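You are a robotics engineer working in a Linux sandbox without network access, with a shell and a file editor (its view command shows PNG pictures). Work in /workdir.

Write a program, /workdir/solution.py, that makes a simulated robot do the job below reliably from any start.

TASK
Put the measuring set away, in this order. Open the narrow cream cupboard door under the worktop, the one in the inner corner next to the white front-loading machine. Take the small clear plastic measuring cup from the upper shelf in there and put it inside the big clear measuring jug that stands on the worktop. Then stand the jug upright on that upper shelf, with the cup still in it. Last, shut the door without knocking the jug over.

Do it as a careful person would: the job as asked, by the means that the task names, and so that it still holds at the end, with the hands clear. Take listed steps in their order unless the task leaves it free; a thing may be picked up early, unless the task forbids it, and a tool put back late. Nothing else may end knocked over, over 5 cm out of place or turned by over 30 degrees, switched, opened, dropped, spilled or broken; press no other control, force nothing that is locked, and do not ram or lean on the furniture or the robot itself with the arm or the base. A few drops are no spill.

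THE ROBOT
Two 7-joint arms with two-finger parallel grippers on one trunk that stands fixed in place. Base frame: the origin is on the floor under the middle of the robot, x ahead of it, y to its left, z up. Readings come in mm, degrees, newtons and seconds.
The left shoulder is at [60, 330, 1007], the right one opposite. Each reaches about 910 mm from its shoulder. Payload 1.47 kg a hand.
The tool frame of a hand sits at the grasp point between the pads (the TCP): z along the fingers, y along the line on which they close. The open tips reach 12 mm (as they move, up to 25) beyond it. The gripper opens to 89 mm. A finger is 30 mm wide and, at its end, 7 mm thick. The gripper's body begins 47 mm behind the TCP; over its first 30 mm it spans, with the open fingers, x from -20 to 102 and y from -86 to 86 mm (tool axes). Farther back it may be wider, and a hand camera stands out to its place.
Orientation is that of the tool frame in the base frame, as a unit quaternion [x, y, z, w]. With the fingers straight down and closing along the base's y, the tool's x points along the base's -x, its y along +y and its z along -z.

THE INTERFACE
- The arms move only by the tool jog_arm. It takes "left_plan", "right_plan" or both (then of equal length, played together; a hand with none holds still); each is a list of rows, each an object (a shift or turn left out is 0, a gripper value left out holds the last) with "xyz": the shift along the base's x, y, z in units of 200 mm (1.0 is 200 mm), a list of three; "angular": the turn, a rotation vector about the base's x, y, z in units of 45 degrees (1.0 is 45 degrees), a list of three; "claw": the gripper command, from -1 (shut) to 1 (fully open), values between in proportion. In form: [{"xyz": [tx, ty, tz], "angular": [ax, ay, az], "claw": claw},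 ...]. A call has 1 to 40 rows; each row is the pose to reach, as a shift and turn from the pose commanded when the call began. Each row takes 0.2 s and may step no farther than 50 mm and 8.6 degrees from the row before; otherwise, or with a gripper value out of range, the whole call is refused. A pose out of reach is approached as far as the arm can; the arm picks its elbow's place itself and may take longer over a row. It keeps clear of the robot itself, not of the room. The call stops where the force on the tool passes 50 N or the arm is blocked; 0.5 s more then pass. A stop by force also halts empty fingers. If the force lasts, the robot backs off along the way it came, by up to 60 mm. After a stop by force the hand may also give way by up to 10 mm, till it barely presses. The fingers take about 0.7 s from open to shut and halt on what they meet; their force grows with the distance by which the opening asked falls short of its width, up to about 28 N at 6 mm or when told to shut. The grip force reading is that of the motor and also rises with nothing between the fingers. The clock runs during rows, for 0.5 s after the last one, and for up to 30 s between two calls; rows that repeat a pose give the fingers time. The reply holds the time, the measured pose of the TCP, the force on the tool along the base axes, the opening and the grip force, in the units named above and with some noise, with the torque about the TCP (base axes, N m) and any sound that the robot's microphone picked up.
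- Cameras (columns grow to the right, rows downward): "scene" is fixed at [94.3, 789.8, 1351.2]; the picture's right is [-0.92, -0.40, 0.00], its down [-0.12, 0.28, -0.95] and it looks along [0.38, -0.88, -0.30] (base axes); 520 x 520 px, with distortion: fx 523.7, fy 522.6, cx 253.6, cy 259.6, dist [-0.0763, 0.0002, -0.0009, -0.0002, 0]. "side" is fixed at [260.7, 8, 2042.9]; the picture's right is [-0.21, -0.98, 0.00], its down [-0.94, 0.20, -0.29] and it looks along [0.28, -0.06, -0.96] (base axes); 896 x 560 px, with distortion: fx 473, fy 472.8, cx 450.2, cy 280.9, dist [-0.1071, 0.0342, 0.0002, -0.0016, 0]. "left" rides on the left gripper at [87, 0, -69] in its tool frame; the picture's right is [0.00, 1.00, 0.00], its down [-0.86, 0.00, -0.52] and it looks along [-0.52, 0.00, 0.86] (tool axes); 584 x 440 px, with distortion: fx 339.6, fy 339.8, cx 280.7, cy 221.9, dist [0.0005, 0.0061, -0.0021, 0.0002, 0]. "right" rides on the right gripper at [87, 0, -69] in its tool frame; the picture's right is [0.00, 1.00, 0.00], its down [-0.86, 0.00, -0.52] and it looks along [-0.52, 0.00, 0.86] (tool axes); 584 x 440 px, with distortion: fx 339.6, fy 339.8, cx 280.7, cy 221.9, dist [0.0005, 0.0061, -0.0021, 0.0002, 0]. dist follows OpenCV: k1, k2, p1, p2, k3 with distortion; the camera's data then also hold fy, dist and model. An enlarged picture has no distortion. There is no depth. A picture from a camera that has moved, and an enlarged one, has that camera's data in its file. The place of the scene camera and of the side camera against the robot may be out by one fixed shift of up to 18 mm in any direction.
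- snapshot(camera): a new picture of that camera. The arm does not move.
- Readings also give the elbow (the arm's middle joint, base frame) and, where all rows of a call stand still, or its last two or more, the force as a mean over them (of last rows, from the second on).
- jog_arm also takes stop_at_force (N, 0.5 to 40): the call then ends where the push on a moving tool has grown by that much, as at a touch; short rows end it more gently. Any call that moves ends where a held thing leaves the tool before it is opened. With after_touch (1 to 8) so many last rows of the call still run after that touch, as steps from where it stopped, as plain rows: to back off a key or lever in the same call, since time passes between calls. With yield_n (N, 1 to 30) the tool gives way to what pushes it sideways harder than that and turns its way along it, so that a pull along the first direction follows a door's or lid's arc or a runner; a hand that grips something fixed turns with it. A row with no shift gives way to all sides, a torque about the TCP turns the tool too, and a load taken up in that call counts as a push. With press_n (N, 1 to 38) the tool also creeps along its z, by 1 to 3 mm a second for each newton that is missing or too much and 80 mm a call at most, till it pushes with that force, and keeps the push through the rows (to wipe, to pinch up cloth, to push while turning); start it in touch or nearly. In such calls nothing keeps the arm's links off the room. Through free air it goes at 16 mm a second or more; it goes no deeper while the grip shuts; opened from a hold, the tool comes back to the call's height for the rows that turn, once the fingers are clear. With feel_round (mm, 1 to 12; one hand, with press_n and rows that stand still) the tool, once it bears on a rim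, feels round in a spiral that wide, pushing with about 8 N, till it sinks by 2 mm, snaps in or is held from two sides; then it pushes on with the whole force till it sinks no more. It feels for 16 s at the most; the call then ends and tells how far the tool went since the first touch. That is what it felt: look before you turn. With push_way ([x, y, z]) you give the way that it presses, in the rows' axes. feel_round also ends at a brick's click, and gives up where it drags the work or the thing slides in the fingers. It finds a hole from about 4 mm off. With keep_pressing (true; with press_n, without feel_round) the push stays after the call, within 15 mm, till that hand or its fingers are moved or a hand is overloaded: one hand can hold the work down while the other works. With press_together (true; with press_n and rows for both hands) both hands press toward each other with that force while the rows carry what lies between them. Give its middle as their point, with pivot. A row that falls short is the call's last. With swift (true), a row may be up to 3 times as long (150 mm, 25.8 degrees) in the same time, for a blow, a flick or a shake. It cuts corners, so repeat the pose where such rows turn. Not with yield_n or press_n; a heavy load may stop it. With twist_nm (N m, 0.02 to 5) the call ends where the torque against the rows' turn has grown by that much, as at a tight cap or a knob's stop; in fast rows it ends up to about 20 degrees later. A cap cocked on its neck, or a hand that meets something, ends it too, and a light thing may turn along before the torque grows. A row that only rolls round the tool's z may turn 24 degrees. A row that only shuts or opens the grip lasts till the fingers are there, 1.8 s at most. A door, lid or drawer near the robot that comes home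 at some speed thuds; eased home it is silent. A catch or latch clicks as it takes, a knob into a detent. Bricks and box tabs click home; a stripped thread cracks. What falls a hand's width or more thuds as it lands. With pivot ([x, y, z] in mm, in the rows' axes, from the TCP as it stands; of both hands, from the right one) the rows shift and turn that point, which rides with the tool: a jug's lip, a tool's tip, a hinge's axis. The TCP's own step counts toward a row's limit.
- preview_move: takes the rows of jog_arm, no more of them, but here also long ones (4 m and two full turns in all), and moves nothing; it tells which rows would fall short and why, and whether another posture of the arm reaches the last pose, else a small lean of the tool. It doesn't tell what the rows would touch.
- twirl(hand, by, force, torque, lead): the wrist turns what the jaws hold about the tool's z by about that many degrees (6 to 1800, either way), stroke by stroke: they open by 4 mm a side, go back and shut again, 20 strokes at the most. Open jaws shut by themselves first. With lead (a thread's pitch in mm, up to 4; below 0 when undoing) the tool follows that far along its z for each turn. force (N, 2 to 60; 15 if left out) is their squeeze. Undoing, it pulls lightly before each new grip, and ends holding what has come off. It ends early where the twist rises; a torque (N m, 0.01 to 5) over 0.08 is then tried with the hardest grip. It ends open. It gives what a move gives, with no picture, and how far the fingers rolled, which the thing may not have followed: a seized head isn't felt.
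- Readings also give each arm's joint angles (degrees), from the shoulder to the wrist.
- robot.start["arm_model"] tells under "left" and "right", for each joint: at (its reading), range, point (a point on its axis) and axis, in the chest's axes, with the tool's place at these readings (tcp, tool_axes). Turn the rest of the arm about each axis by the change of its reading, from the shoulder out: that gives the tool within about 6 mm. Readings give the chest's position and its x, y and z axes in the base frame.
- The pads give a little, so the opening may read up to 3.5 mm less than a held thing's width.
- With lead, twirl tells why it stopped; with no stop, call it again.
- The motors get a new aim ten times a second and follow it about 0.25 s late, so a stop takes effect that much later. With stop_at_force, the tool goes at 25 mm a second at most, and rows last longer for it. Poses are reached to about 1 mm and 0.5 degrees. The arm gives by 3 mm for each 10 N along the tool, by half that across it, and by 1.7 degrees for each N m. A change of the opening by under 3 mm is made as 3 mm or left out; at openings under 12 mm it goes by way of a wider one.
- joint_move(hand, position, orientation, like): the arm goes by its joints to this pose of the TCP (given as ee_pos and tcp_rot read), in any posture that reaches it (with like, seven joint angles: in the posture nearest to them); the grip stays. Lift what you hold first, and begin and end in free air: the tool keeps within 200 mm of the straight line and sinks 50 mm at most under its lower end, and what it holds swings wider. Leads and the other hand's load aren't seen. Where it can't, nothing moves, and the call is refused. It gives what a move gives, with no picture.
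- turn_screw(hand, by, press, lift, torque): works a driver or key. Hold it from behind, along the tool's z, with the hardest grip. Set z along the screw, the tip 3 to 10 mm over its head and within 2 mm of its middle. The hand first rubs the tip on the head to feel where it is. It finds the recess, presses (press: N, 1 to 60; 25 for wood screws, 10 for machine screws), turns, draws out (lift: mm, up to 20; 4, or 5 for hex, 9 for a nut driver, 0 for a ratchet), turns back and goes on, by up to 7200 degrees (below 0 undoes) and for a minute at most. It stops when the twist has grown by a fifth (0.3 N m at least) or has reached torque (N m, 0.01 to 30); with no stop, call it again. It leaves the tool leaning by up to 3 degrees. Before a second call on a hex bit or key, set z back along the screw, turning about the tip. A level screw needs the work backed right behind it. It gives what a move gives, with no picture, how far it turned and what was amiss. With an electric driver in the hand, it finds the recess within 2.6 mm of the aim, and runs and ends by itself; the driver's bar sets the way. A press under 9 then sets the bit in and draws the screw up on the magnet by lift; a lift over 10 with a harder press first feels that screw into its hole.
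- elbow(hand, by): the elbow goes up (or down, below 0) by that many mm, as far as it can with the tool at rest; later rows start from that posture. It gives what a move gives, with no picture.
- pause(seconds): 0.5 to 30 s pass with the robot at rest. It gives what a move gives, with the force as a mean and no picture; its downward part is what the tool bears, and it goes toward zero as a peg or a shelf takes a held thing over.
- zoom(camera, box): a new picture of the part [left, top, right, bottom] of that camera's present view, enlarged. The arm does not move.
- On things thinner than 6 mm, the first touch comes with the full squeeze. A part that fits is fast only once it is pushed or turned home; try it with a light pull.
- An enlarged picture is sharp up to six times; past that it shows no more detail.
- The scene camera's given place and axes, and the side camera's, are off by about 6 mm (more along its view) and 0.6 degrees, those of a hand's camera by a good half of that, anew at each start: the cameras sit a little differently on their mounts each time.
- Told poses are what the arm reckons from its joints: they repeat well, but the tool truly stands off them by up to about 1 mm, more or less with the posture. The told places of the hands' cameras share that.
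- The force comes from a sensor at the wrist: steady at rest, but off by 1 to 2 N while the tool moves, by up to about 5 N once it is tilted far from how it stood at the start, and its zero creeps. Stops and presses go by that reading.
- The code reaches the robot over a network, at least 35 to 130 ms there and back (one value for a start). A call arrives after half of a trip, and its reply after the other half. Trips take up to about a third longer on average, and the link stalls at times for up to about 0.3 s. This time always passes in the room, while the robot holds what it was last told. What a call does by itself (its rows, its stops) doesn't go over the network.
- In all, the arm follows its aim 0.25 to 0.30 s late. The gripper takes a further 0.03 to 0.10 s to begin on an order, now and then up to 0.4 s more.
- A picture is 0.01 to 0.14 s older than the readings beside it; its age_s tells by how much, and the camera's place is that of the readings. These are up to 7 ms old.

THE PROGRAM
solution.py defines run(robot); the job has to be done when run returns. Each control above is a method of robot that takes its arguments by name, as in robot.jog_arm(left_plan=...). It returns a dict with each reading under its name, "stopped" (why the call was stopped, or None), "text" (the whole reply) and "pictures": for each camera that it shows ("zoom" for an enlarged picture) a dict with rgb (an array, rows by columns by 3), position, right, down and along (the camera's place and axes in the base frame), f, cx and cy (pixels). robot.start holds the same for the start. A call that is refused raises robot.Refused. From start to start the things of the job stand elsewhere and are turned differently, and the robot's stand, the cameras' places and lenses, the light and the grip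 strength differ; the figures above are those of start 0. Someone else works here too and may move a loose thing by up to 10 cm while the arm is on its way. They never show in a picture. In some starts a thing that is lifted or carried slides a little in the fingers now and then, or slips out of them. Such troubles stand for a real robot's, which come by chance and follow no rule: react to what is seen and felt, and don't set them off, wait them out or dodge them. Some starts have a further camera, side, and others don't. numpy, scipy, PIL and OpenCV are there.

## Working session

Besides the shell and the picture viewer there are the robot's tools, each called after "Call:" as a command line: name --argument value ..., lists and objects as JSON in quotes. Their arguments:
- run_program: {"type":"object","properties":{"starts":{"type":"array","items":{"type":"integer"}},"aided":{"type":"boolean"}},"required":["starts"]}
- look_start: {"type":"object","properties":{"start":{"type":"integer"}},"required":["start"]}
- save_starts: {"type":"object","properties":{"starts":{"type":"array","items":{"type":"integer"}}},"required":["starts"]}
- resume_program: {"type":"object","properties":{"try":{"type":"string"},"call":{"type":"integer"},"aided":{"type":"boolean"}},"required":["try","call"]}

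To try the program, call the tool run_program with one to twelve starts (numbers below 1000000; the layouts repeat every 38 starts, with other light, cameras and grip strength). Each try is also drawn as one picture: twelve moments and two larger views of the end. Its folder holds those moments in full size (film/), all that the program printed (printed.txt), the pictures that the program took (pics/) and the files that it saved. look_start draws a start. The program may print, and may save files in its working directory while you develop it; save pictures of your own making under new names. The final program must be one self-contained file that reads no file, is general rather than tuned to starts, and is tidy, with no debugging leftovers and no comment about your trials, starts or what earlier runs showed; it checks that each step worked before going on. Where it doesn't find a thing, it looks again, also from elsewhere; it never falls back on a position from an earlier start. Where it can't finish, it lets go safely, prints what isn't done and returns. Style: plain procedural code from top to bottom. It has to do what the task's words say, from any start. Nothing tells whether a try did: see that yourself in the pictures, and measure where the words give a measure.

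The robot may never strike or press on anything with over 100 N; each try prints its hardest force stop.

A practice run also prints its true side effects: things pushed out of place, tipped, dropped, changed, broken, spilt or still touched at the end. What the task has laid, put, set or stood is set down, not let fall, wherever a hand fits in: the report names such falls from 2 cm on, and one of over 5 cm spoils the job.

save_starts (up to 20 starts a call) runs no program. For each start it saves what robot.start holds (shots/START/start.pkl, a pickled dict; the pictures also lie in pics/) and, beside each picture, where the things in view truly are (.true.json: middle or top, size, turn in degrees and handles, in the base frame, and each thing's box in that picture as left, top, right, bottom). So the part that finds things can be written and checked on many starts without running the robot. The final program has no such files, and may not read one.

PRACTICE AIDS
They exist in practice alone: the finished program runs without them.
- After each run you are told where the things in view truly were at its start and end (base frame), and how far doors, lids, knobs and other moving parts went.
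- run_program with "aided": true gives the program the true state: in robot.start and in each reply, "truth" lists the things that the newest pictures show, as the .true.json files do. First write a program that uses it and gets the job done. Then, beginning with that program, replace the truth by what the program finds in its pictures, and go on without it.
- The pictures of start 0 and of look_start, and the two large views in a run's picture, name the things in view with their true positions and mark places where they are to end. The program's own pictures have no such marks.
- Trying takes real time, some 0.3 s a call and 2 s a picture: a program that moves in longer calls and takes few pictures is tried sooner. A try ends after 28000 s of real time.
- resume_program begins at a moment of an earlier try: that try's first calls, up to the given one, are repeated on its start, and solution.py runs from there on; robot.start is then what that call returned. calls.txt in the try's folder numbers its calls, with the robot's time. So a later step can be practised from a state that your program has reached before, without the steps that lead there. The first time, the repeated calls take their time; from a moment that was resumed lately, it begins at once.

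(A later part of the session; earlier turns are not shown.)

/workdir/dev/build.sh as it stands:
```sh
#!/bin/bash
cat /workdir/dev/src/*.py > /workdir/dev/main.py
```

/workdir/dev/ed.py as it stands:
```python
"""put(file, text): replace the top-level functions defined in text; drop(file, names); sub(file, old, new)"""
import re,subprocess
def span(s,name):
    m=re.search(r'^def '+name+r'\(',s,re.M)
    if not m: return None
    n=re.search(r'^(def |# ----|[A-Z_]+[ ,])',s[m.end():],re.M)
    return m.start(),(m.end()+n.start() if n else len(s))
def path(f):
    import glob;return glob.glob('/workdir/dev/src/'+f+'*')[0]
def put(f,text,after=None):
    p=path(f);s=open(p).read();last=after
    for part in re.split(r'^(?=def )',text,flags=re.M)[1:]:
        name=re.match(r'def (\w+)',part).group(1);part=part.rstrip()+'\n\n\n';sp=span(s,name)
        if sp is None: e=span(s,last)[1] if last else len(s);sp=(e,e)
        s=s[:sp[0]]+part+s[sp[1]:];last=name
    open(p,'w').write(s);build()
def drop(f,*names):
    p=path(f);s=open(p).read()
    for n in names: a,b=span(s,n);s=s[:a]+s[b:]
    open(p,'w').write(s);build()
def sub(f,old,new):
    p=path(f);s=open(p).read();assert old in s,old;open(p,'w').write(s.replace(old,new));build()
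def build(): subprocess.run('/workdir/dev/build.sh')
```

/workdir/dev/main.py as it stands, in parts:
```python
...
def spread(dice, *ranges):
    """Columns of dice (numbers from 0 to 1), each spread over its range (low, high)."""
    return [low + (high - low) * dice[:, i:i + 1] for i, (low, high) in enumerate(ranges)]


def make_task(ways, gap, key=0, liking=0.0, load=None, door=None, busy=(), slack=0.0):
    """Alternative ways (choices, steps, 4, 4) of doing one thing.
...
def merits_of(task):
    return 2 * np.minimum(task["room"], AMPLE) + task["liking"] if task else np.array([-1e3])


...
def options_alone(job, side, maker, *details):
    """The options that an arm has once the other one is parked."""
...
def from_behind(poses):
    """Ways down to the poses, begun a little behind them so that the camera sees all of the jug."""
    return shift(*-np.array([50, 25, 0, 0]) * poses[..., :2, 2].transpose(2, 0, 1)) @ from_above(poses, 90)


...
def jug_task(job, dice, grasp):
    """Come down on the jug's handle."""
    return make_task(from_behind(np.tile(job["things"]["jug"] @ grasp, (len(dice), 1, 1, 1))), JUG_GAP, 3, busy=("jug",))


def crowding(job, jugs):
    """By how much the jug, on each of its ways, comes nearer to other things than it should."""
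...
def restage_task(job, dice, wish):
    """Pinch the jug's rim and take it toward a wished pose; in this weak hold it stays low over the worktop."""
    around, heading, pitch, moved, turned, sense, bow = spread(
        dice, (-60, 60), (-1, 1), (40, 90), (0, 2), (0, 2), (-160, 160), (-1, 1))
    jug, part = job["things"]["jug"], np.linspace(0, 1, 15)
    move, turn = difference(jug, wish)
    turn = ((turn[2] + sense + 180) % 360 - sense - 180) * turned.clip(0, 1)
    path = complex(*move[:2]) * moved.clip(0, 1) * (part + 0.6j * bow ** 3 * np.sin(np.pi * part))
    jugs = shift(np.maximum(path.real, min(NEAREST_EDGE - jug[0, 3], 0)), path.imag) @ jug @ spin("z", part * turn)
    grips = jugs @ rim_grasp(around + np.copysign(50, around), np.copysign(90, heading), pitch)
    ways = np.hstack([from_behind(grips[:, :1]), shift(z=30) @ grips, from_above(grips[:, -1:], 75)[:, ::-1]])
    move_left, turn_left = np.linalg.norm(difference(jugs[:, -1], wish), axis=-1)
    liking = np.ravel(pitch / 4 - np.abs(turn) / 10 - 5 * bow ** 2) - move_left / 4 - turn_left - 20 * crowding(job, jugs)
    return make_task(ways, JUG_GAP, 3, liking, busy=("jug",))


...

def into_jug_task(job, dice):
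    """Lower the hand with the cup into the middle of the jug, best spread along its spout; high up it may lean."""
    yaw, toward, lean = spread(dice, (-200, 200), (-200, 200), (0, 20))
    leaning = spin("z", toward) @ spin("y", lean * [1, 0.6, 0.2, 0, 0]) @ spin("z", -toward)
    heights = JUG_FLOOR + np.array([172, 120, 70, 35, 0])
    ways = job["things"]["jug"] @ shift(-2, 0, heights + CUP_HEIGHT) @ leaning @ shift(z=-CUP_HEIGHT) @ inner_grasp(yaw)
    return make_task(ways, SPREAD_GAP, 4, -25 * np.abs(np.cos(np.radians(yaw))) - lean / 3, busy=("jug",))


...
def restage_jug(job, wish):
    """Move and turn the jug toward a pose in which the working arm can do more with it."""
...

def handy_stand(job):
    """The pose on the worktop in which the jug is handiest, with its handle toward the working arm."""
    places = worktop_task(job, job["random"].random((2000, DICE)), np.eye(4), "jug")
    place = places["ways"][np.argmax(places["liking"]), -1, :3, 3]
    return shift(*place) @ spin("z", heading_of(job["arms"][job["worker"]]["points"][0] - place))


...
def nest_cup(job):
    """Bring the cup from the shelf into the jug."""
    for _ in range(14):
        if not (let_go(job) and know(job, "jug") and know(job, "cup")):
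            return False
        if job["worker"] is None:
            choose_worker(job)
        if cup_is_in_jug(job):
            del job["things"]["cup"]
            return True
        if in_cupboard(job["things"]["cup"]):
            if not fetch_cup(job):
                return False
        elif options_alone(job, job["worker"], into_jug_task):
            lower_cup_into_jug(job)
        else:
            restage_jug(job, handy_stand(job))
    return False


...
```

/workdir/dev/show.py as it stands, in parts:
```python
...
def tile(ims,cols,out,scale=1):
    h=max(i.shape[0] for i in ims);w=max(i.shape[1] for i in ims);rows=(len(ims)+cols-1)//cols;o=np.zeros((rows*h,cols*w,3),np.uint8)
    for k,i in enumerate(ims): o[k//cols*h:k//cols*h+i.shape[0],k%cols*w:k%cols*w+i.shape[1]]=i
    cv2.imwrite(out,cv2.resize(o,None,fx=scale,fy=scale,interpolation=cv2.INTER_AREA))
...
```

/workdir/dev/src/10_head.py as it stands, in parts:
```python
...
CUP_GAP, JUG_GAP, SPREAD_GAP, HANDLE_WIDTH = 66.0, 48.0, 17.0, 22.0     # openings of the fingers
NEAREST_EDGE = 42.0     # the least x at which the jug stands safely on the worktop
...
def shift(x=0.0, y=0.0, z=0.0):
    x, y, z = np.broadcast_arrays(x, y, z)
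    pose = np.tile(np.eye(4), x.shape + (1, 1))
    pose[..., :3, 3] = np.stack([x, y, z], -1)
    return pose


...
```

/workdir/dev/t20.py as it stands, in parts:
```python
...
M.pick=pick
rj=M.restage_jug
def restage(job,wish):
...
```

```bash
cd /workdir/dev; cat > e1.py <<'E'
from ed import *
put('60','''
def nesting_place_task(job, dice):
    """Lower the cup into the jug as if that stood elsewhere: near its place, and with a free way to get there."""
    jug = job["things"]["jug"]
    x, y = spread(dice[:, 3:], (NEAREST_EDGE + 30, 300), (-720, 60))
    moves = shift(*np.linspace(0, 1, 9) * np.array([x - jug[0, 3], y - jug[1, 3]]))
    task = into_jug_task({"things": {"jug": moves[:, -1:] @ jug}}, dice)
    return {**task, "liking": -np.linalg.norm(moves[:, -1, :3, 3], axis=1) / 8 - 20 * crowding(job, moves @ jug)}
''',after='into_jug_task')
drop('70','handy_stand')
put('70','''
def bring_jug_within_reach(job):
    """Move the jug to where the working arm can lower the cup into it."""
    task, jug = options_alone(job, job["worker"], nesting_place_task), job["things"]["jug"]
    if task:
        restage_jug(job, shift(*task["ways"][np.argmax(merits_of(task)), -1, :2, 3] - jug[:2, 3]) @ jug)
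''',after='restage_jug')
sub('70','restage_jug(job, handy_stand(job))','bring_jug_within_reach(job)')
sub('60','''    return make_task(from_behind(np.tile(job["things"]["jug"] @ grasp, (len(dice), 1, 1, 1))), JUG_GAP, 3, busy=("jug",))''','''    grips = np.tile(job["things"]["jug"] @ grasp, (len(dice), 1, 1, 1))
    return make_task(from_behind(grips), JUG_GAP, 3, busy=("jug",))''')
sub('60','''    liking = np.ravel(pitch / 4 - np.abs(turn) / 10 - 5 * bow ** 2) - move_left / 4 - turn_left - 20 * crowding(job, jugs)
    return make_task(ways, JUG_GAP, 3, liking, busy=("jug",))''','''    liking = np.ravel(pitch / 4 - np.abs(turn) / 10 - 5 * bow ** 2) - move_left / 4 - turn_left
    return make_task(ways, JUG_GAP, 3, liking - 20 * crowding(job, jugs), busy=("jug",))''')
E
python3 e1.py; (timeout 570 python3 t20.py 0 20 25 29 3 > o1.txt 2>&1 & timeout 570 python3 t20.py 24 30 33 26 34 > o2.txt 2>&1; wait); sort -n o1.txt o2.txt | sed 's/ cover//g; s/ shelf \[30, 30, 30\]/S/'
```

```text
0 True 182 61 |Rcup |rRJ 123/0>0/-0|Rcup S|rRJ 138/33>0/0|Rjug 
3 True 198 58 |Rcup |rRJ 138/0>0/-0|Rcup S|rRJ 148/-87>0/0|Rjug 
20 True 208 71 |Rcup |rRJ 184/0>0/-0|Rcup S|rRJ 146/-135>0/0X|Rjug 
24 True 190 52 |Rcup |rRJ 75/0>0/0|Rcup S|rRJ 150/-127>0/0|Rjug 
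25 True 247 75 |Rcup |rRJ 125/0>24/0|rRJ 70/0>13/-0|Rcup S|rRJ 159/133>10/0|Rjug 
26 True 219 80 |Lcup |lRJ 59/0>0/0|Lcup S|Ljug X
29 False 49 36 |Lcup 
30 True 207 55 |Rcup |rRJ 166/0>0/0|Rcup S|rRJ 147/-173>0/-58|Rjug 
33 True 171 57 |Rcup |rRJ 64/0>0/-0|Rcup S|rRJ 146/91>0/0|Rjug 
34 True 182 51 |Rcup |rRJ 46/0>0/0|Rcup S|rRJ 146/119>0/0|Rjug 
```

```bash
cd /workdir/dev; ls; wc -l src/*.py; cat src/60_ways.py
```

```text
__pycache__
all6.sh
base.py
build.sh
c1.py
c10.py
c11.py
c12.py
c13.py
c14.py
c15.py
c16.py
c17.py
c18.py
c2.py
c20.py
c21.py
c22.py
c23.py
c24.py
c25.py
c26.py
c27.py
c28.py
c3.py
c4.py
c5.py
c6.py
c7.py
c8.py
c9.py
core0.py
cups.py
data.py
diag.py
digest.py
e1.py
ed.py
env.py
fake0.py
fs.py
h1.py
h2.py
h3.py
h4.py
h5.py
h6.py
harness.py
held.pkl
held2.pkl
kin.py
kin0.py
lg.sh
lint.py
m1.png
m2.png
main.py
mkheld.py
mont.py
mounts.pkl
o1.txt
o2.txt
ov.py
probe.py
rerr.py
rot.pkl
s_full.py
s_grip.py
s_handle.py
s_nod.py
show.py
sim.py
spy.py
src
src_027
src_029
src_030
src_035
src_aided
summ.py
t1.py
t10.py
t11.py
t12.py
t13.py
t14.py
t2.py
t20.py
t3.py
t4.py
t5.py
t6.py
t7.py
t8.py
t9.py
vis.py
wv.py
  269 src/10_head.py
  306 src/20_plan.py
  183 src/30_move.py
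   65 src/40_see.py
  106 src/45_find.py
  171 src/48_things.py
  110 src/50_door.py
  155 src/60_ways.py
  310 src/70_steps.py
   29 src/80_run.py
 1704 total
# ---------------------------------------------------------------- ways of handling the cup and the jug

def rim_grasp(around, heading, pitch):
    """The tool in the jug's frame, pinching the wall so many degrees from the handle; heading is 90 or -90."""
    sine, cosine = np.sin(np.radians(pitch)), np.cos(np.radians(pitch))
    depth = np.minimum(47 * sine - 20 * cosine - 3, 20)
    return (spin("z", around) @ shift(JUG_RIM - 3 - 3 * cosine, 0, JUG_HEIGHT - depth) @ spin("y", JUG_TAPER)
            @ aim(heading, pitch))


def handle_grasp(pitch, height, depth):
    """The tool in the jug's frame, gripping the handle from behind, depth mm beyond the TCP."""
    return shift(HANDLE[-1, 0] + 2, 0, height) @ aim(180, pitch) @ shift(z=-depth)


def from_above(poses, height):
    return shift(z=np.linspace(height, 0, 4)) @ poses


def from_behind(poses):
    """Ways down to the poses, begun a little behind them so that the camera sees all of the jug."""
    return shift(*-np.array([50, 25, 0, 0]) * poses[..., :2, 2].transpose(2, 0, 1)) @ from_above(poses, 90)


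def from_outside(dice, ways):
    """The ways, each led up to from the mouth of the cupboard."""
    before, aside, rise, turn = spread(dice[:, -4:], (20, 150), (-0.8, 0.8), (0, 0.5), (-35, 35))
    part = np.linspace(1, 0, LEAD_IN, endpoint=False)
    x, y, z = ways[:, :1, :3, 3].transpose(2, 0, 1)
    out = part * np.maximum(x + before, 10)
    lead = shift(x - out, y + aside * out, z + rise * out) @ spin("z", turn * out / 250) @ shift(-x, -y, -z)
    return np.concatenate([lead @ ways[:, :1], ways], 1)


def jug_task(job, dice, grasp):
    """Come down on the jug's handle."""
    grips = np.tile(job["things"]["jug"] @ grasp, (len(dice), 1, 1, 1))
    return make_task(from_behind(grips), JUG_GAP, 3, busy=("jug",))


def crowding(job, jugs):
    """By how much the jug, on each of its ways, comes nearer to other things than it should."""
    balls, room = np.array(LOADS["jug"]), np.full(jugs.shape[:2], 2 * LEAST)
    centres = np.moveaxis(apply(jugs, balls[:, :3]), -1, 0)
    for name in job["things"].keys() - {"jug"}:
        room = np.minimum(room, (thing_distance(centres, name, job["things"][name]) - balls[:, 3]).min(-1))
    return room[:, 0] - room.min(1)


def restage_task(job, dice, wish):
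    """Pinch the jug's rim and take it toward a wished pose; in this weak hold it stays low over the worktop."""
    around, heading, pitch, moved, turned, sense, bow = spread(
        dice, (-60, 60), (-1, 1), (40, 90), (0, 2), (0, 2), (-160, 160), (-1, 1))
    jug, part = job["things"]["jug"], np.linspace(0, 1, 15)
    move, turn = difference(jug, wish)
    turn = ((turn[2] + sense + 180) % 360 - sense - 180) * turned.clip(0, 1)
    path = complex(*move[:2]) * moved.clip(0, 1) * (part + 0.6j * bow ** 3 * np.sin(np.pi * part))
    jugs = shift(np.maximum(path.real, min(NEAREST_EDGE - jug[0, 3], 0)), path.imag) @ jug @ spin("z", part * turn)
    grips = jugs @ rim_grasp(around + np.copysign(50, around), np.copysign(90, heading), pitch)
    ways = np.hstack([from_behind(grips[:, :1]), shift(z=30) @ grips, from_above(grips[:, -1:], 75)[:, ::-1]])
    move_left, turn_left = np.linalg.norm(difference(jugs[:, -1], wish), axis=-1)
    liking = np.ravel(pitch / 4 - np.abs(turn) / 10 - 5 * bow ** 2) - move_left / 4 - turn_left
    return make_task(ways, JUG_GAP, 3, liking - 20 * crowding(job, jugs), busy=("jug",))


def cover_task(job, dice, grasp, slack):
    """Lower the held jug, mouth down, over the cup, draw the cup to the handy spot in it and lift it off.

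    Over a cup that stands against a wall, the rim comes down at a steep slant and so wedges it off the wall.
    """
    cup, goal, walls = job["things"]["cup"][:3, 3], job["handy spot"][:3, 3], WALLS + [JUG_RIM + 2, -JUG_RIM - 2]
    aside, toward = abs(cup[1] - cup[1].clip(*walls)), (goal - cup) / np.linalg.norm(goal - cup)
    wedging, play = aside > CUP_PLAY, max(CUP_PLAY ** 2 - aside ** 2, 0) ** 0.5
    yaw, last_yaw, high_tilt, low_tilt, short = spread(
        dice, (-30, 50), (-30, 55), (28, 45) if wedging else (-25, 20), (-5, 25), (0, play))
    part = np.concatenate([np.zeros(3), np.linspace(0, 1, 8), np.ones(3)])
    places = cup + part[:, None] * (goal - cup) + np.array([0] * 4 + [40] * 7 + [22] * 3)[:, None] * toward
    height = np.array([90, 48, 26] + [16] * 9 + [52, 92])
    liking = -(np.abs(last_yaw - yaw) + np.abs(low_tilt - 8)) / 10
    if wedging:
        tilt = np.where((16 < height) & (height < 50), high_tilt, low_tilt)
        ahead = JUG_RIM * np.cos(np.radians(tilt))
        liking += 2 * high_tilt - np.abs(yaw)
    else:
        tilt = low_tilt + (high_tilt - low_tilt) * (height - 16) / 76
        ahead = JUG_RIM - (short + (90 - height) ** 2 / 550) * (part == 0)
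        liking -= np.abs(high_tilt - 5) / 5 + short ** 2 / 25
    mouths = (shift(*places.T) @ spin("z", yaw + part * (last_yaw - yaw))
              @ shift(ahead, 0, height) @ spin("y", tilt) @ shift(-JUG_RIM))
    hold = spin("y", 180) @ shift(z=-JUG_HEIGHT) @ grasp
    mouths = from_outside(dice, mouths @ hold) @ np.linalg.inv(hold)
    spare = np.minimum(np.linalg.norm(mouths[..., :2, 3] - mouths[:, LEAD_IN + 1, None, :2, 3], axis=-1) / 6, 20)
    mouths[..., 1, 3] = mouths[..., 1, 3].clip(walls[0] + spare, walls[1] - spare)
    deepest = np.abs(np.arange(mouths.shape[1]) - LEAD_IN - 1.5) < 3
    return make_task(mouths @ hold, HANDLE_WIDTH, LEAD_IN + 3, liking,
                     load_balls("jug", grasp) - [0, 0, 0, 16], busy=("cup", "jug"), slack=slack * deepest)


def cup_side_task(job, dice, cup):
    """Reach into the cupboard and put the fingers round the cup; the last bit goes straight down."""
    yaw, pitch, slope = spread(dice, (-35, 50), (12, 50), (0, 40))
    grips = shift(*cup[:3, 3]) @ shift(z=[68, 68, 68, 54]) @ aim(yaw, pitch) @ shift(z=-3)
    ways = aim(yaw, slope) @ shift(z=[-85, -42, 0, 0]) @ np.linalg.inv(aim(yaw, slope)) @ grips
    return make_task(from_outside(dice, ways), CUP_GAP, LEAD_IN + 3, busy=("cup",))


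def inner_grasp(yaw):
    """The tool in the cup's frame, with the finger tips in its mouth."""
    return shift(z=CUP_HEIGHT + 7) @ aim(yaw, 90)


def cup_top_task(job, dice):
    """Dip the shut fingers into the cup."""
    yaw, = spread(dice, (-200, 200))
    return make_task(from_above(job["things"]["cup"] @ inner_grasp(yaw), 66), 0, 3, busy=("cup",))


def into_jug_task(job, dice):
    """Lower the hand with the cup into the middle of the jug, best spread along its spout; high up it may lean."""
    yaw, toward, lean = spread(dice, (-200, 200), (-200, 200), (0, 20))
    leaning = spin("z", toward) @ spin("y", lean * [1, 0.6, 0.2, 0, 0]) @ spin("z", -toward)
    heights = JUG_FLOOR + np.array([172, 120, 70, 35, 0])
    ways = job["things"]["jug"] @ shift(-2, 0, heights + CUP_HEIGHT) @ leaning @ shift(z=-CUP_HEIGHT) @ inner_grasp(yaw)
    return make_task(ways, SPREAD_GAP, 4, -25 * np.abs(np.cos(np.radians(yaw))) - lean / 3, busy=("jug",))


def nesting_place_task(job, dice):
    """Lower the cup into the jug as if that stood elsewhere: near its place, and with a free way to get there."""
    jug = job["things"]["jug"]
    x, y = spread(dice[:, 3:], (NEAREST_EDGE + 30, 300), (-720, 60))
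    moves = shift(*np.linspace(0, 1, 9) * np.array([x - jug[0, 3], y - jug[1, 3]]))
    task = into_jug_task({"things": {"jug": moves[:, -1:] @ jug}}, dice)
    return {**task, "liking": -np.linalg.norm(moves[:, -1, :3, 3], axis=1) / 8 - 20 * crowding(job, moves @ jug)}


def shelf_task(job, dice, grasp):
    """Carry the held jug into the cupboard and lower it on the shelf."""
    x, y, yaw = spread(dice, (135, 260), (-260, -110), (-35, 55))
    jugs = shift(x, y, SHELF) @ spin("z", yaw + 180)
    return make_task(from_outside(dice, from_above(jugs @ grasp, 63)), JUG_GAP, LEAD_IN + 3,
                     np.minimum(x, 180) / 4 - np.abs(y + 185) / 10, load_balls("jug", grasp, 15), busy=("jug", "cup"))


def worktop_task(job, dice, grasp, name):
    """Lower a thing on the worktop, handy for the working arm and clear of other things."""
    x, y, yaw = spread(dice, (NEAREST_EDGE - 12 * (name == "cup"), 260), (-720, 60), (-200, 200))
    stands, places = shift(x, y, WORKTOP) @ spin("z", yaw), np.hstack([x, y])
    away = np.linalg.norm(places - job["arms"][job["worker"]]["points"][0, :2], axis=1)
    liking = -((away - 520) / 15) ** 2 - np.abs(places - [110, -250]) @ [1 / 8, 1 / 20]
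    for other, pose in job["things"].items():
        if other != name:
            liking -= np.maximum(POSTS[other][0][1] + 130 - np.linalg.norm(places - pose[:2, 3], axis=1), 0) / 2
    return make_task(from_above(stands @ grasp, 75), CUP_GAP, 3, liking, load_balls(name, grasp, 15), busy=(name,))
```

```bash
cd /workdir/dev; cat src/70_steps.py src/80_run.py
```

```text
# ---------------------------------------------------------------- handling

def aimed_anew(job, side, name, task, way):
    """Look at a thing once more; the way corrected for where it stands now, or None if that won't do."""
    planned = job["things"][name]
    if not locate(job, side, name):
        return None
    corrected = job["things"][name] @ np.linalg.inv(planned) @ way
    near = np.linalg.norm(difference(way[-1], corrected[-1])[0]) < 35
    return corrected if near and still_fits(job, side, task, corrected) else None


def still_fits(job, side, task, way):
    """Whether a corrected way of the task has room enough from the present posture."""
    whole = np.concatenate([between(tool_pose(job, side), way[0], 8, 2), way])
    task = {**task, "slack": np.max(task["slack"])}
    return task_margins(job, side, task, whole[None], joints_of(job, side))[0] > LEAST - 4


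def carry(job, side, tolerance, maker, *details):
    """Bring the held thing to the beginning of a task; its way, made up for any sag in the grip, or None.

    Where the arm can't make up for all of the sag, up to tolerance degrees of it are left.
    """
    measure_grasp(job, side)
    for attempt in range(5):
        held = name, planned = job["held"]
        task = options(job, side, maker, planned, *details)
        way = reach_with(job, side, task)
        if not still_held(job, side) or way is None and holds_as(job, side, held):
            break
        if way is not None and (job["sure"][name] or attempt > 1 and maker is worktop_task):
            grasp = job["held"][1]
            task["load"] = maker(job, np.zeros((1, DICE)), grasp, *details)["load"]
            for assumed in [grasp, *between(grasp, planned, 6, 3)][:1 + tolerance // 3]:
                corrected = way @ np.linalg.inv(planned) @ assumed
                if still_fits(job, side, task, corrected[:-1]):
                    return corrected
    return None


def grip(job, side, name, gap):
    """Shut the fingers on a thing, or spread shut ones in it; tells whether they met it where they should."""
    if set_gap(job, side, 0 if gap else SPREAD_GAP) < (33 if gap == CUP_GAP else 3):
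        return False
    if name == "cup":
        return True
    seen, clearly = fit_standing(job, snapshot(job, side), name, job["things"][name], (100, 100))
    return not clearly or np.linalg.norm(difference(seen, job["things"][name])[0]) < 15


def take_hold(job, side, name, task, way):
    """Aim the way down to a thing anew, go down it and grip; the way as it was gone, or None with nothing held."""
    way = aimed_anew(job, side, name, task, way)
    if way is not None:
        arrived = glide(job, side, way[0]) and glide(job, side, way[1:], stop_at_force=4)
        if arrived and grip(job, side, name, task["gap"]):
            job["holder"], job["held"] = side, (name, np.linalg.inv(job["things"].pop(name)) @ way[-1])
            return way
        set_gap(job, side, task["gap"])
        retreat(job, side, way, 12)
    job["sure"][name] = False
    return None


def pick(job, side, name, task):
    """Grip a thing and lift it, the jug straight up where there is room; tells whether it is in the hand."""
    park(job, SIDES[side == "left"])
    way = reach_with(job, side, task)
    if way is None:
        return False
    last = take_hold(job, side, name, task, way[-4:]) if glide(job, side, way[:-3]) else None
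    if last is not None:
        upright = from_above(last[-1], 90)
        retreat(job, side, upright if name == "jug" and still_fits(job, side, task, upright[::-1]) else last, 12)
    if len(way) > 4:
        retreat(job, side, way[:-3])
    return still_held(job, side)


def opening_for(job, side):
    """The gap at which the held thing comes free."""
    return JUG_GAP if job["held"][0] == "jug" else CUP_GAP if gap_of(job, side) > SPREAD_GAP + 5 else 0


def set_down(job, side, way):
    """Lower the held thing along the way until it stands, and let go; tells whether it stood where it should."""
    glide(job, side, [*way, shift(z=-22) @ way[-1]], 5, stop_at_force=7 if job["held"][0] == "jug" else 2.5)
    arrived = still_held(job, side) and np.linalg.norm(difference(tool_pose(job, side), way[-1])[0]) < 35
    if arrived:
        set_gap(job, side, opening_for(job, side))
        (name, grasp), job["held"] = job["held"], None
        stands = way[-1] @ np.linalg.inv(grasp)
        job["things"][name] = shift(*stands[:3, 3]) @ spin("z", heading_of(stands[:, 0]))
    return arrived


def lower(job, side, way):
    """Carry the held thing along the way, set it down and draw back; tells whether that was done."""
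    carried = glide(job, side, way[:-3], 20, stop_at_force=8)
    done = still_held(job, side) and carried and set_down(job, side, way[-3:])
    retreat(job, side, way)
    return done


def cover_and_draw(job, side):
    """With the jug in the hand, cover the cup and draw it to the handy spot."""
    way = carry(job, side, 0, cover_task, 0)
    if way is None and still_held(job, side):
        way = carry(job, side, 0, cover_task, LEAST)
    if way is None:
        return
    job["sure"]["cup"] = False
    if (glide(job, side, way[:LEAD_IN + 1], 12, stop_at_force=8)
            and glide(job, side, way[LEAD_IN + 1:LEAD_IN + 4], 5, stop_at_force=5)):
        if not glide(job, side, way[LEAD_IN + 4:], 8, stop_at_force=8):
            glide(job, side, shift(z=70) @ tool_pose(job, side), 8, stop_at_force=8)
        job["things"]["cup"] = job["handy spot"]
    else:
        retreat(job, side, way[:LEAD_IN + 4], 12)


def look_closely_at_cup(job, side):
    """Find the cup anew, from nearer by and in line with the middle of the doorway."""
    cup = job["things"]["cup"][:3, 3] + [0, 0, CUP_HEIGHT / 2]
    yaws = heading_of(cup - [-60, WALLS.mean() - 30, 0]) + np.array([-12, 12])
    if reach_with(job, side, options(job, side, look_task, cup, (230, 420), yaws, (25, 60))) is not None:
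        locate(job, side, "cup")
    return job["sure"]["cup"]


def set_aside(job, side):
    """Stand the held thing on the worktop; tells whether it stands there."""
    name = job["held"][0]
    way = carry(job, side, 15, worktop_task, name)
    return way is not None and lower(job, side, way) and locate(job, side, name)


def let_go(job):
    """Stand on the worktop whatever a hand still holds, or at least lay it there; tells whether both hands are free."""
    side = job["holder"]
    for _ in range(2):
        if job["held"] is not None:
            set_aside(job, side)
    if job["held"] is not None:
        above = tool_pose(job, side)
        over_furniture = apply(above, held_balls(job)[:, :3])[:, 0].mean() > 20
        if over_furniture and not glide(job, side, shift(z=-200) @ above, 5, stop_at_force=7):
            set_gap(job, side, opening_for(job, side))
            lose_hold(job, side)
        glide(job, side, above, 12)
    return job["held"] is None


def cup_is_in_jug(job):
    return np.linalg.norm(difference(job["things"]["cup"], job["things"]["jug"])[0]) < 40


def restage_jug(job, wish):
    """Move and turn the jug toward a pose in which the working arm can do more with it."""
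    tasks = {side: options_alone(job, side, restage_task, wish) for side in SIDES}
    side = max(SIDES, key=lambda side: merits_of(tasks[side]).max() + 15 * (side == job["worker"]))
    park(job, SIDES[side == "left"])
    way = reach_with(job, side, tasks[side])
    if way is not None and take_hold(job, side, "jug", tasks[side], way[:4]) is not None:
        carried = glide(job, side, [shift(z=30) @ tool_pose(job, side), *way[5:-4]], 12)
        if still_held(job, side) and carried:
            job["restaged"] += set_down(job, side, way[-4:-3])
        glide(job, side, shift(z=way[-1, 2, 3] - tool_pose(job, side)[2, 3]) @ tool_pose(job, side), 20)
        if job["held"] is None:
            locate(job, side, "jug")
    if job["held"] is None:
        park(job, SIDES[job["worker"] == "left"])


def bring_jug_within_reach(job):
    """Move the jug to where the working arm can lower the cup into it."""
    task, jug = options_alone(job, job["worker"], nesting_place_task), job["things"]["jug"]
    if task:
        restage_jug(job, shift(*task["ways"][np.argmax(merits_of(task)), -1, :2, 3] - jug[:2, 3]) @ jug)


def leading_on(job, task, held, next_task):
    """The task of taking a thing, cut down to postures from which a route leads on to the next one; or None."""
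    if not task or not next_task:
        return None
    side, others = job["worker"], {name: pose for name, pose in job["things"].items() if name != held[0]}
    apart = spatial.distance.cdist(task["begins"][:, 4:], next_task["begins"][:, 4:], "cityblock")
    merits = merits_of(task) + (merits_of(next_task) - np.maximum(apart - 100, 0) / 4).max(1)
    for _ in range(3):
        posture = task["begins"][np.argmax(merits)]
        alike = np.abs(task["begins"] - posture)[:, 3:].max(1) < 25
        holding = {**job, "held": held, "travel gap": 20, "things": others,
                   "reading": {**job["reading"], side + "_joint angles": posture}}
        if merits.max() > -1e3 and plan_route(holding, side, next_task):
            return {**task, **{key: task[key][alike] for key in ("ways", "liking", "begins", "room")}}
        merits[alike] = -1e3
    return None


def handle_choices(job, holds, maker, *details):
    """Of the holds on the handle, those that let the worker do a task: each grasp with its options."""
    grasps = handle_grasp(*np.transpose(holds))
    choices = [(grasp, options(job, job["worker"], maker, grasp, *details)) for grasp in grasps]
    return [choice for choice in choices if choice[1]]


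def take_jug_for(job, choices, turning_over):
    """Take the jug for one of the choices (grasp, task); tells whether it is held. It may be turned round instead."""
    side, job["turning over"] = job["worker"], turning_over
    choices = sorted(choices, key=lambda choice: -merits_of(choice[1]).max())
    good = [choice for choice in choices if choice[1]["room"].max() > 0.7 * min(choices[0][1]["room"].max(), AMPLE)]
    for grasp, task in choices if job["restaged"] > 2 else good:
        take = leading_on(job, options(job, side, jug_task, grasp), ("jug", grasp), task)
        if take:
            return pick(job, side, "jug", take)
    for grasp, task in choices:
        take = leading_on(job, options(job, side, worktop_task, grasp, "jug"), ("jug", grasp), task)
        if take:
            restage_jug(job, take["ways"][np.argmax(merits_of(take)), -1] @ np.linalg.inv(grasp))
            break
    return False


def choose_worker(job):
    """The arm that reaches the shelf best does the handling; note where it best takes the cup."""
    spots = [(side, shift(x, y, SHELF)) for side in SIDES for x in (90, 125, 160) for y in (-240, -175)]
    merits = [merits_of(options_alone(job, side, cup_side_task, spot)).max()
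              - np.linalg.norm(difference(spot, job["things"]["cup"])[0]) / 10 for side, spot in spots]
    job["worker"], job["handy spot"] = spots[np.argmax(merits)]
    park(job, SIDES[job["worker"] == "left"])


def draw_cup_near(job, holds, slack):
    """Borrow the jug to draw the cup to where the fingers get round it; False if it doesn't reach in these holds."""
    side, choices = job["worker"], handle_choices(job, holds, cover_task, slack)
    if choices and look_closely_at_cup(job, side) and take_jug_for(job, choices, True):
        cover_and_draw(job, side)
        if still_held(job, side):
            set_aside(job, side)
    job["turning over"] = False
    return bool(choices)


def fetch_cup(job):
    """Take the cup from the shelf and stand it on the worktop; False if it is out of all reach."""
    side, cup = job["worker"], job["things"]["cup"]
    task = options(job, side, cup_side_task, cup)
    if merits_of(task).max() < 2.4 * LEAST and draw_cup_near(job, DRAWING_HOLDS, -LEAST / 2):
        return True
    if not task:
        return draw_cup_near(job, DRAWING_HOLDS + [FINGERTIP_HOLD], LEAST)
    held = "cup", np.linalg.inv(cup) @ task["ways"][np.argmax(task["room"]), -1]
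    if pick(job, side, "cup", leading_on(job, task, held, options(job, side, worktop_task, held[1], "cup"))):
        set_aside(job, side)
    return True


def lower_cup_into_jug(job):
    """Take the cup from the worktop on the spread fingers and stand it in the jug."""
    side = job["worker"]
    if not (pick(job, side, "cup", options_alone(job, side, cup_top_task)) and cup_on_fingers(job, side)):
        return
    for _ in range(3):
        task = options(job, side, into_jug_task)
        way = reach_with(job, side, task)
        way = None if way is None else aimed_anew(job, side, "jug", task, way)
        if way is not None and lower(job, side, way):
            locate(job, side, "cup")
        if not (still_held(job, side) and job["sure"]["jug"]):
            break
    if still_held(job, side):
        set_aside(job, side)


def nest_cup(job):
    """Bring the cup from the shelf into the jug."""
    for _ in range(14):
        if not (let_go(job) and know(job, "jug") and know(job, "cup")):
            return False
        if job["worker"] is None:
            choose_worker(job)
        if cup_is_in_jug(job):
            del job["things"]["cup"]
            return True
        if in_cupboard(job["things"]["cup"]):
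            if not fetch_cup(job):
                return False
        elif options_alone(job, job["worker"], into_jug_task):
            lower_cup_into_jug(job)
        else:
            bring_jug_within_reach(job)
    return False


def shelve_jug(job):
    """Stand the jug on the upper shelf."""
    side, choices = job["worker"], handle_choices(job, SHELVING_HOLDS, shelf_task)
    for _ in range(6 if choices else 0):
        if not (let_go(job) and know(job, "jug")):
            return False
        if take_jug_for(job, choices, False):
            way = carry(job, side, 15, shelf_task)
            if way is not None and lower(job, side, way):
                return (locate(job, side, "jug") or know(job, "jug")) and in_cupboard(job["things"]["jug"])
            if still_held(job, side):
                set_aside(job, side)
    return False


# ---------------------------------------------------------------- the job

def worked(job, step):
    try:
        return step(job)
    except job["robot"].Refused as refusal:
        print("The robot refused a call:", refusal)
        return False


def run(robot):
    job = {
        "robot": robot, "start": robot.start, "reading": robot.start, "random": np.random.default_rng(0),
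        "room": np.eye(4), "base": np.eye(4), "cameras": {side: CAMERA for side in SIDES}, "door": 0.0,
        "things": {}, "sure": {"cup": False, "jug": False}, "unseen": [],
        "held": None, "holder": None, "turning over": False, "travel gap": WIDE_OPEN,
        "worker": None, "parked": set(), "restaged": 0,
        "stock": {}, "trodden": {side: [robot.start[side + "_joint angles"]] for side in SIDES},
    }
    steps = [(survey, "find the cupboard and the jug"),
             (open_door, "open the door"),
             (nest_cup, "put the cup into the jug"),
             (shelve_jug, "stand the jug on the shelf"),
             (shut_door, "shut the door")]
    while steps and worked(job, steps[0][0]):
        steps.pop(0)
    if steps:
        worked(job, let_go)
        print("Not done:", "; ".join(words for _, words in steps))
```

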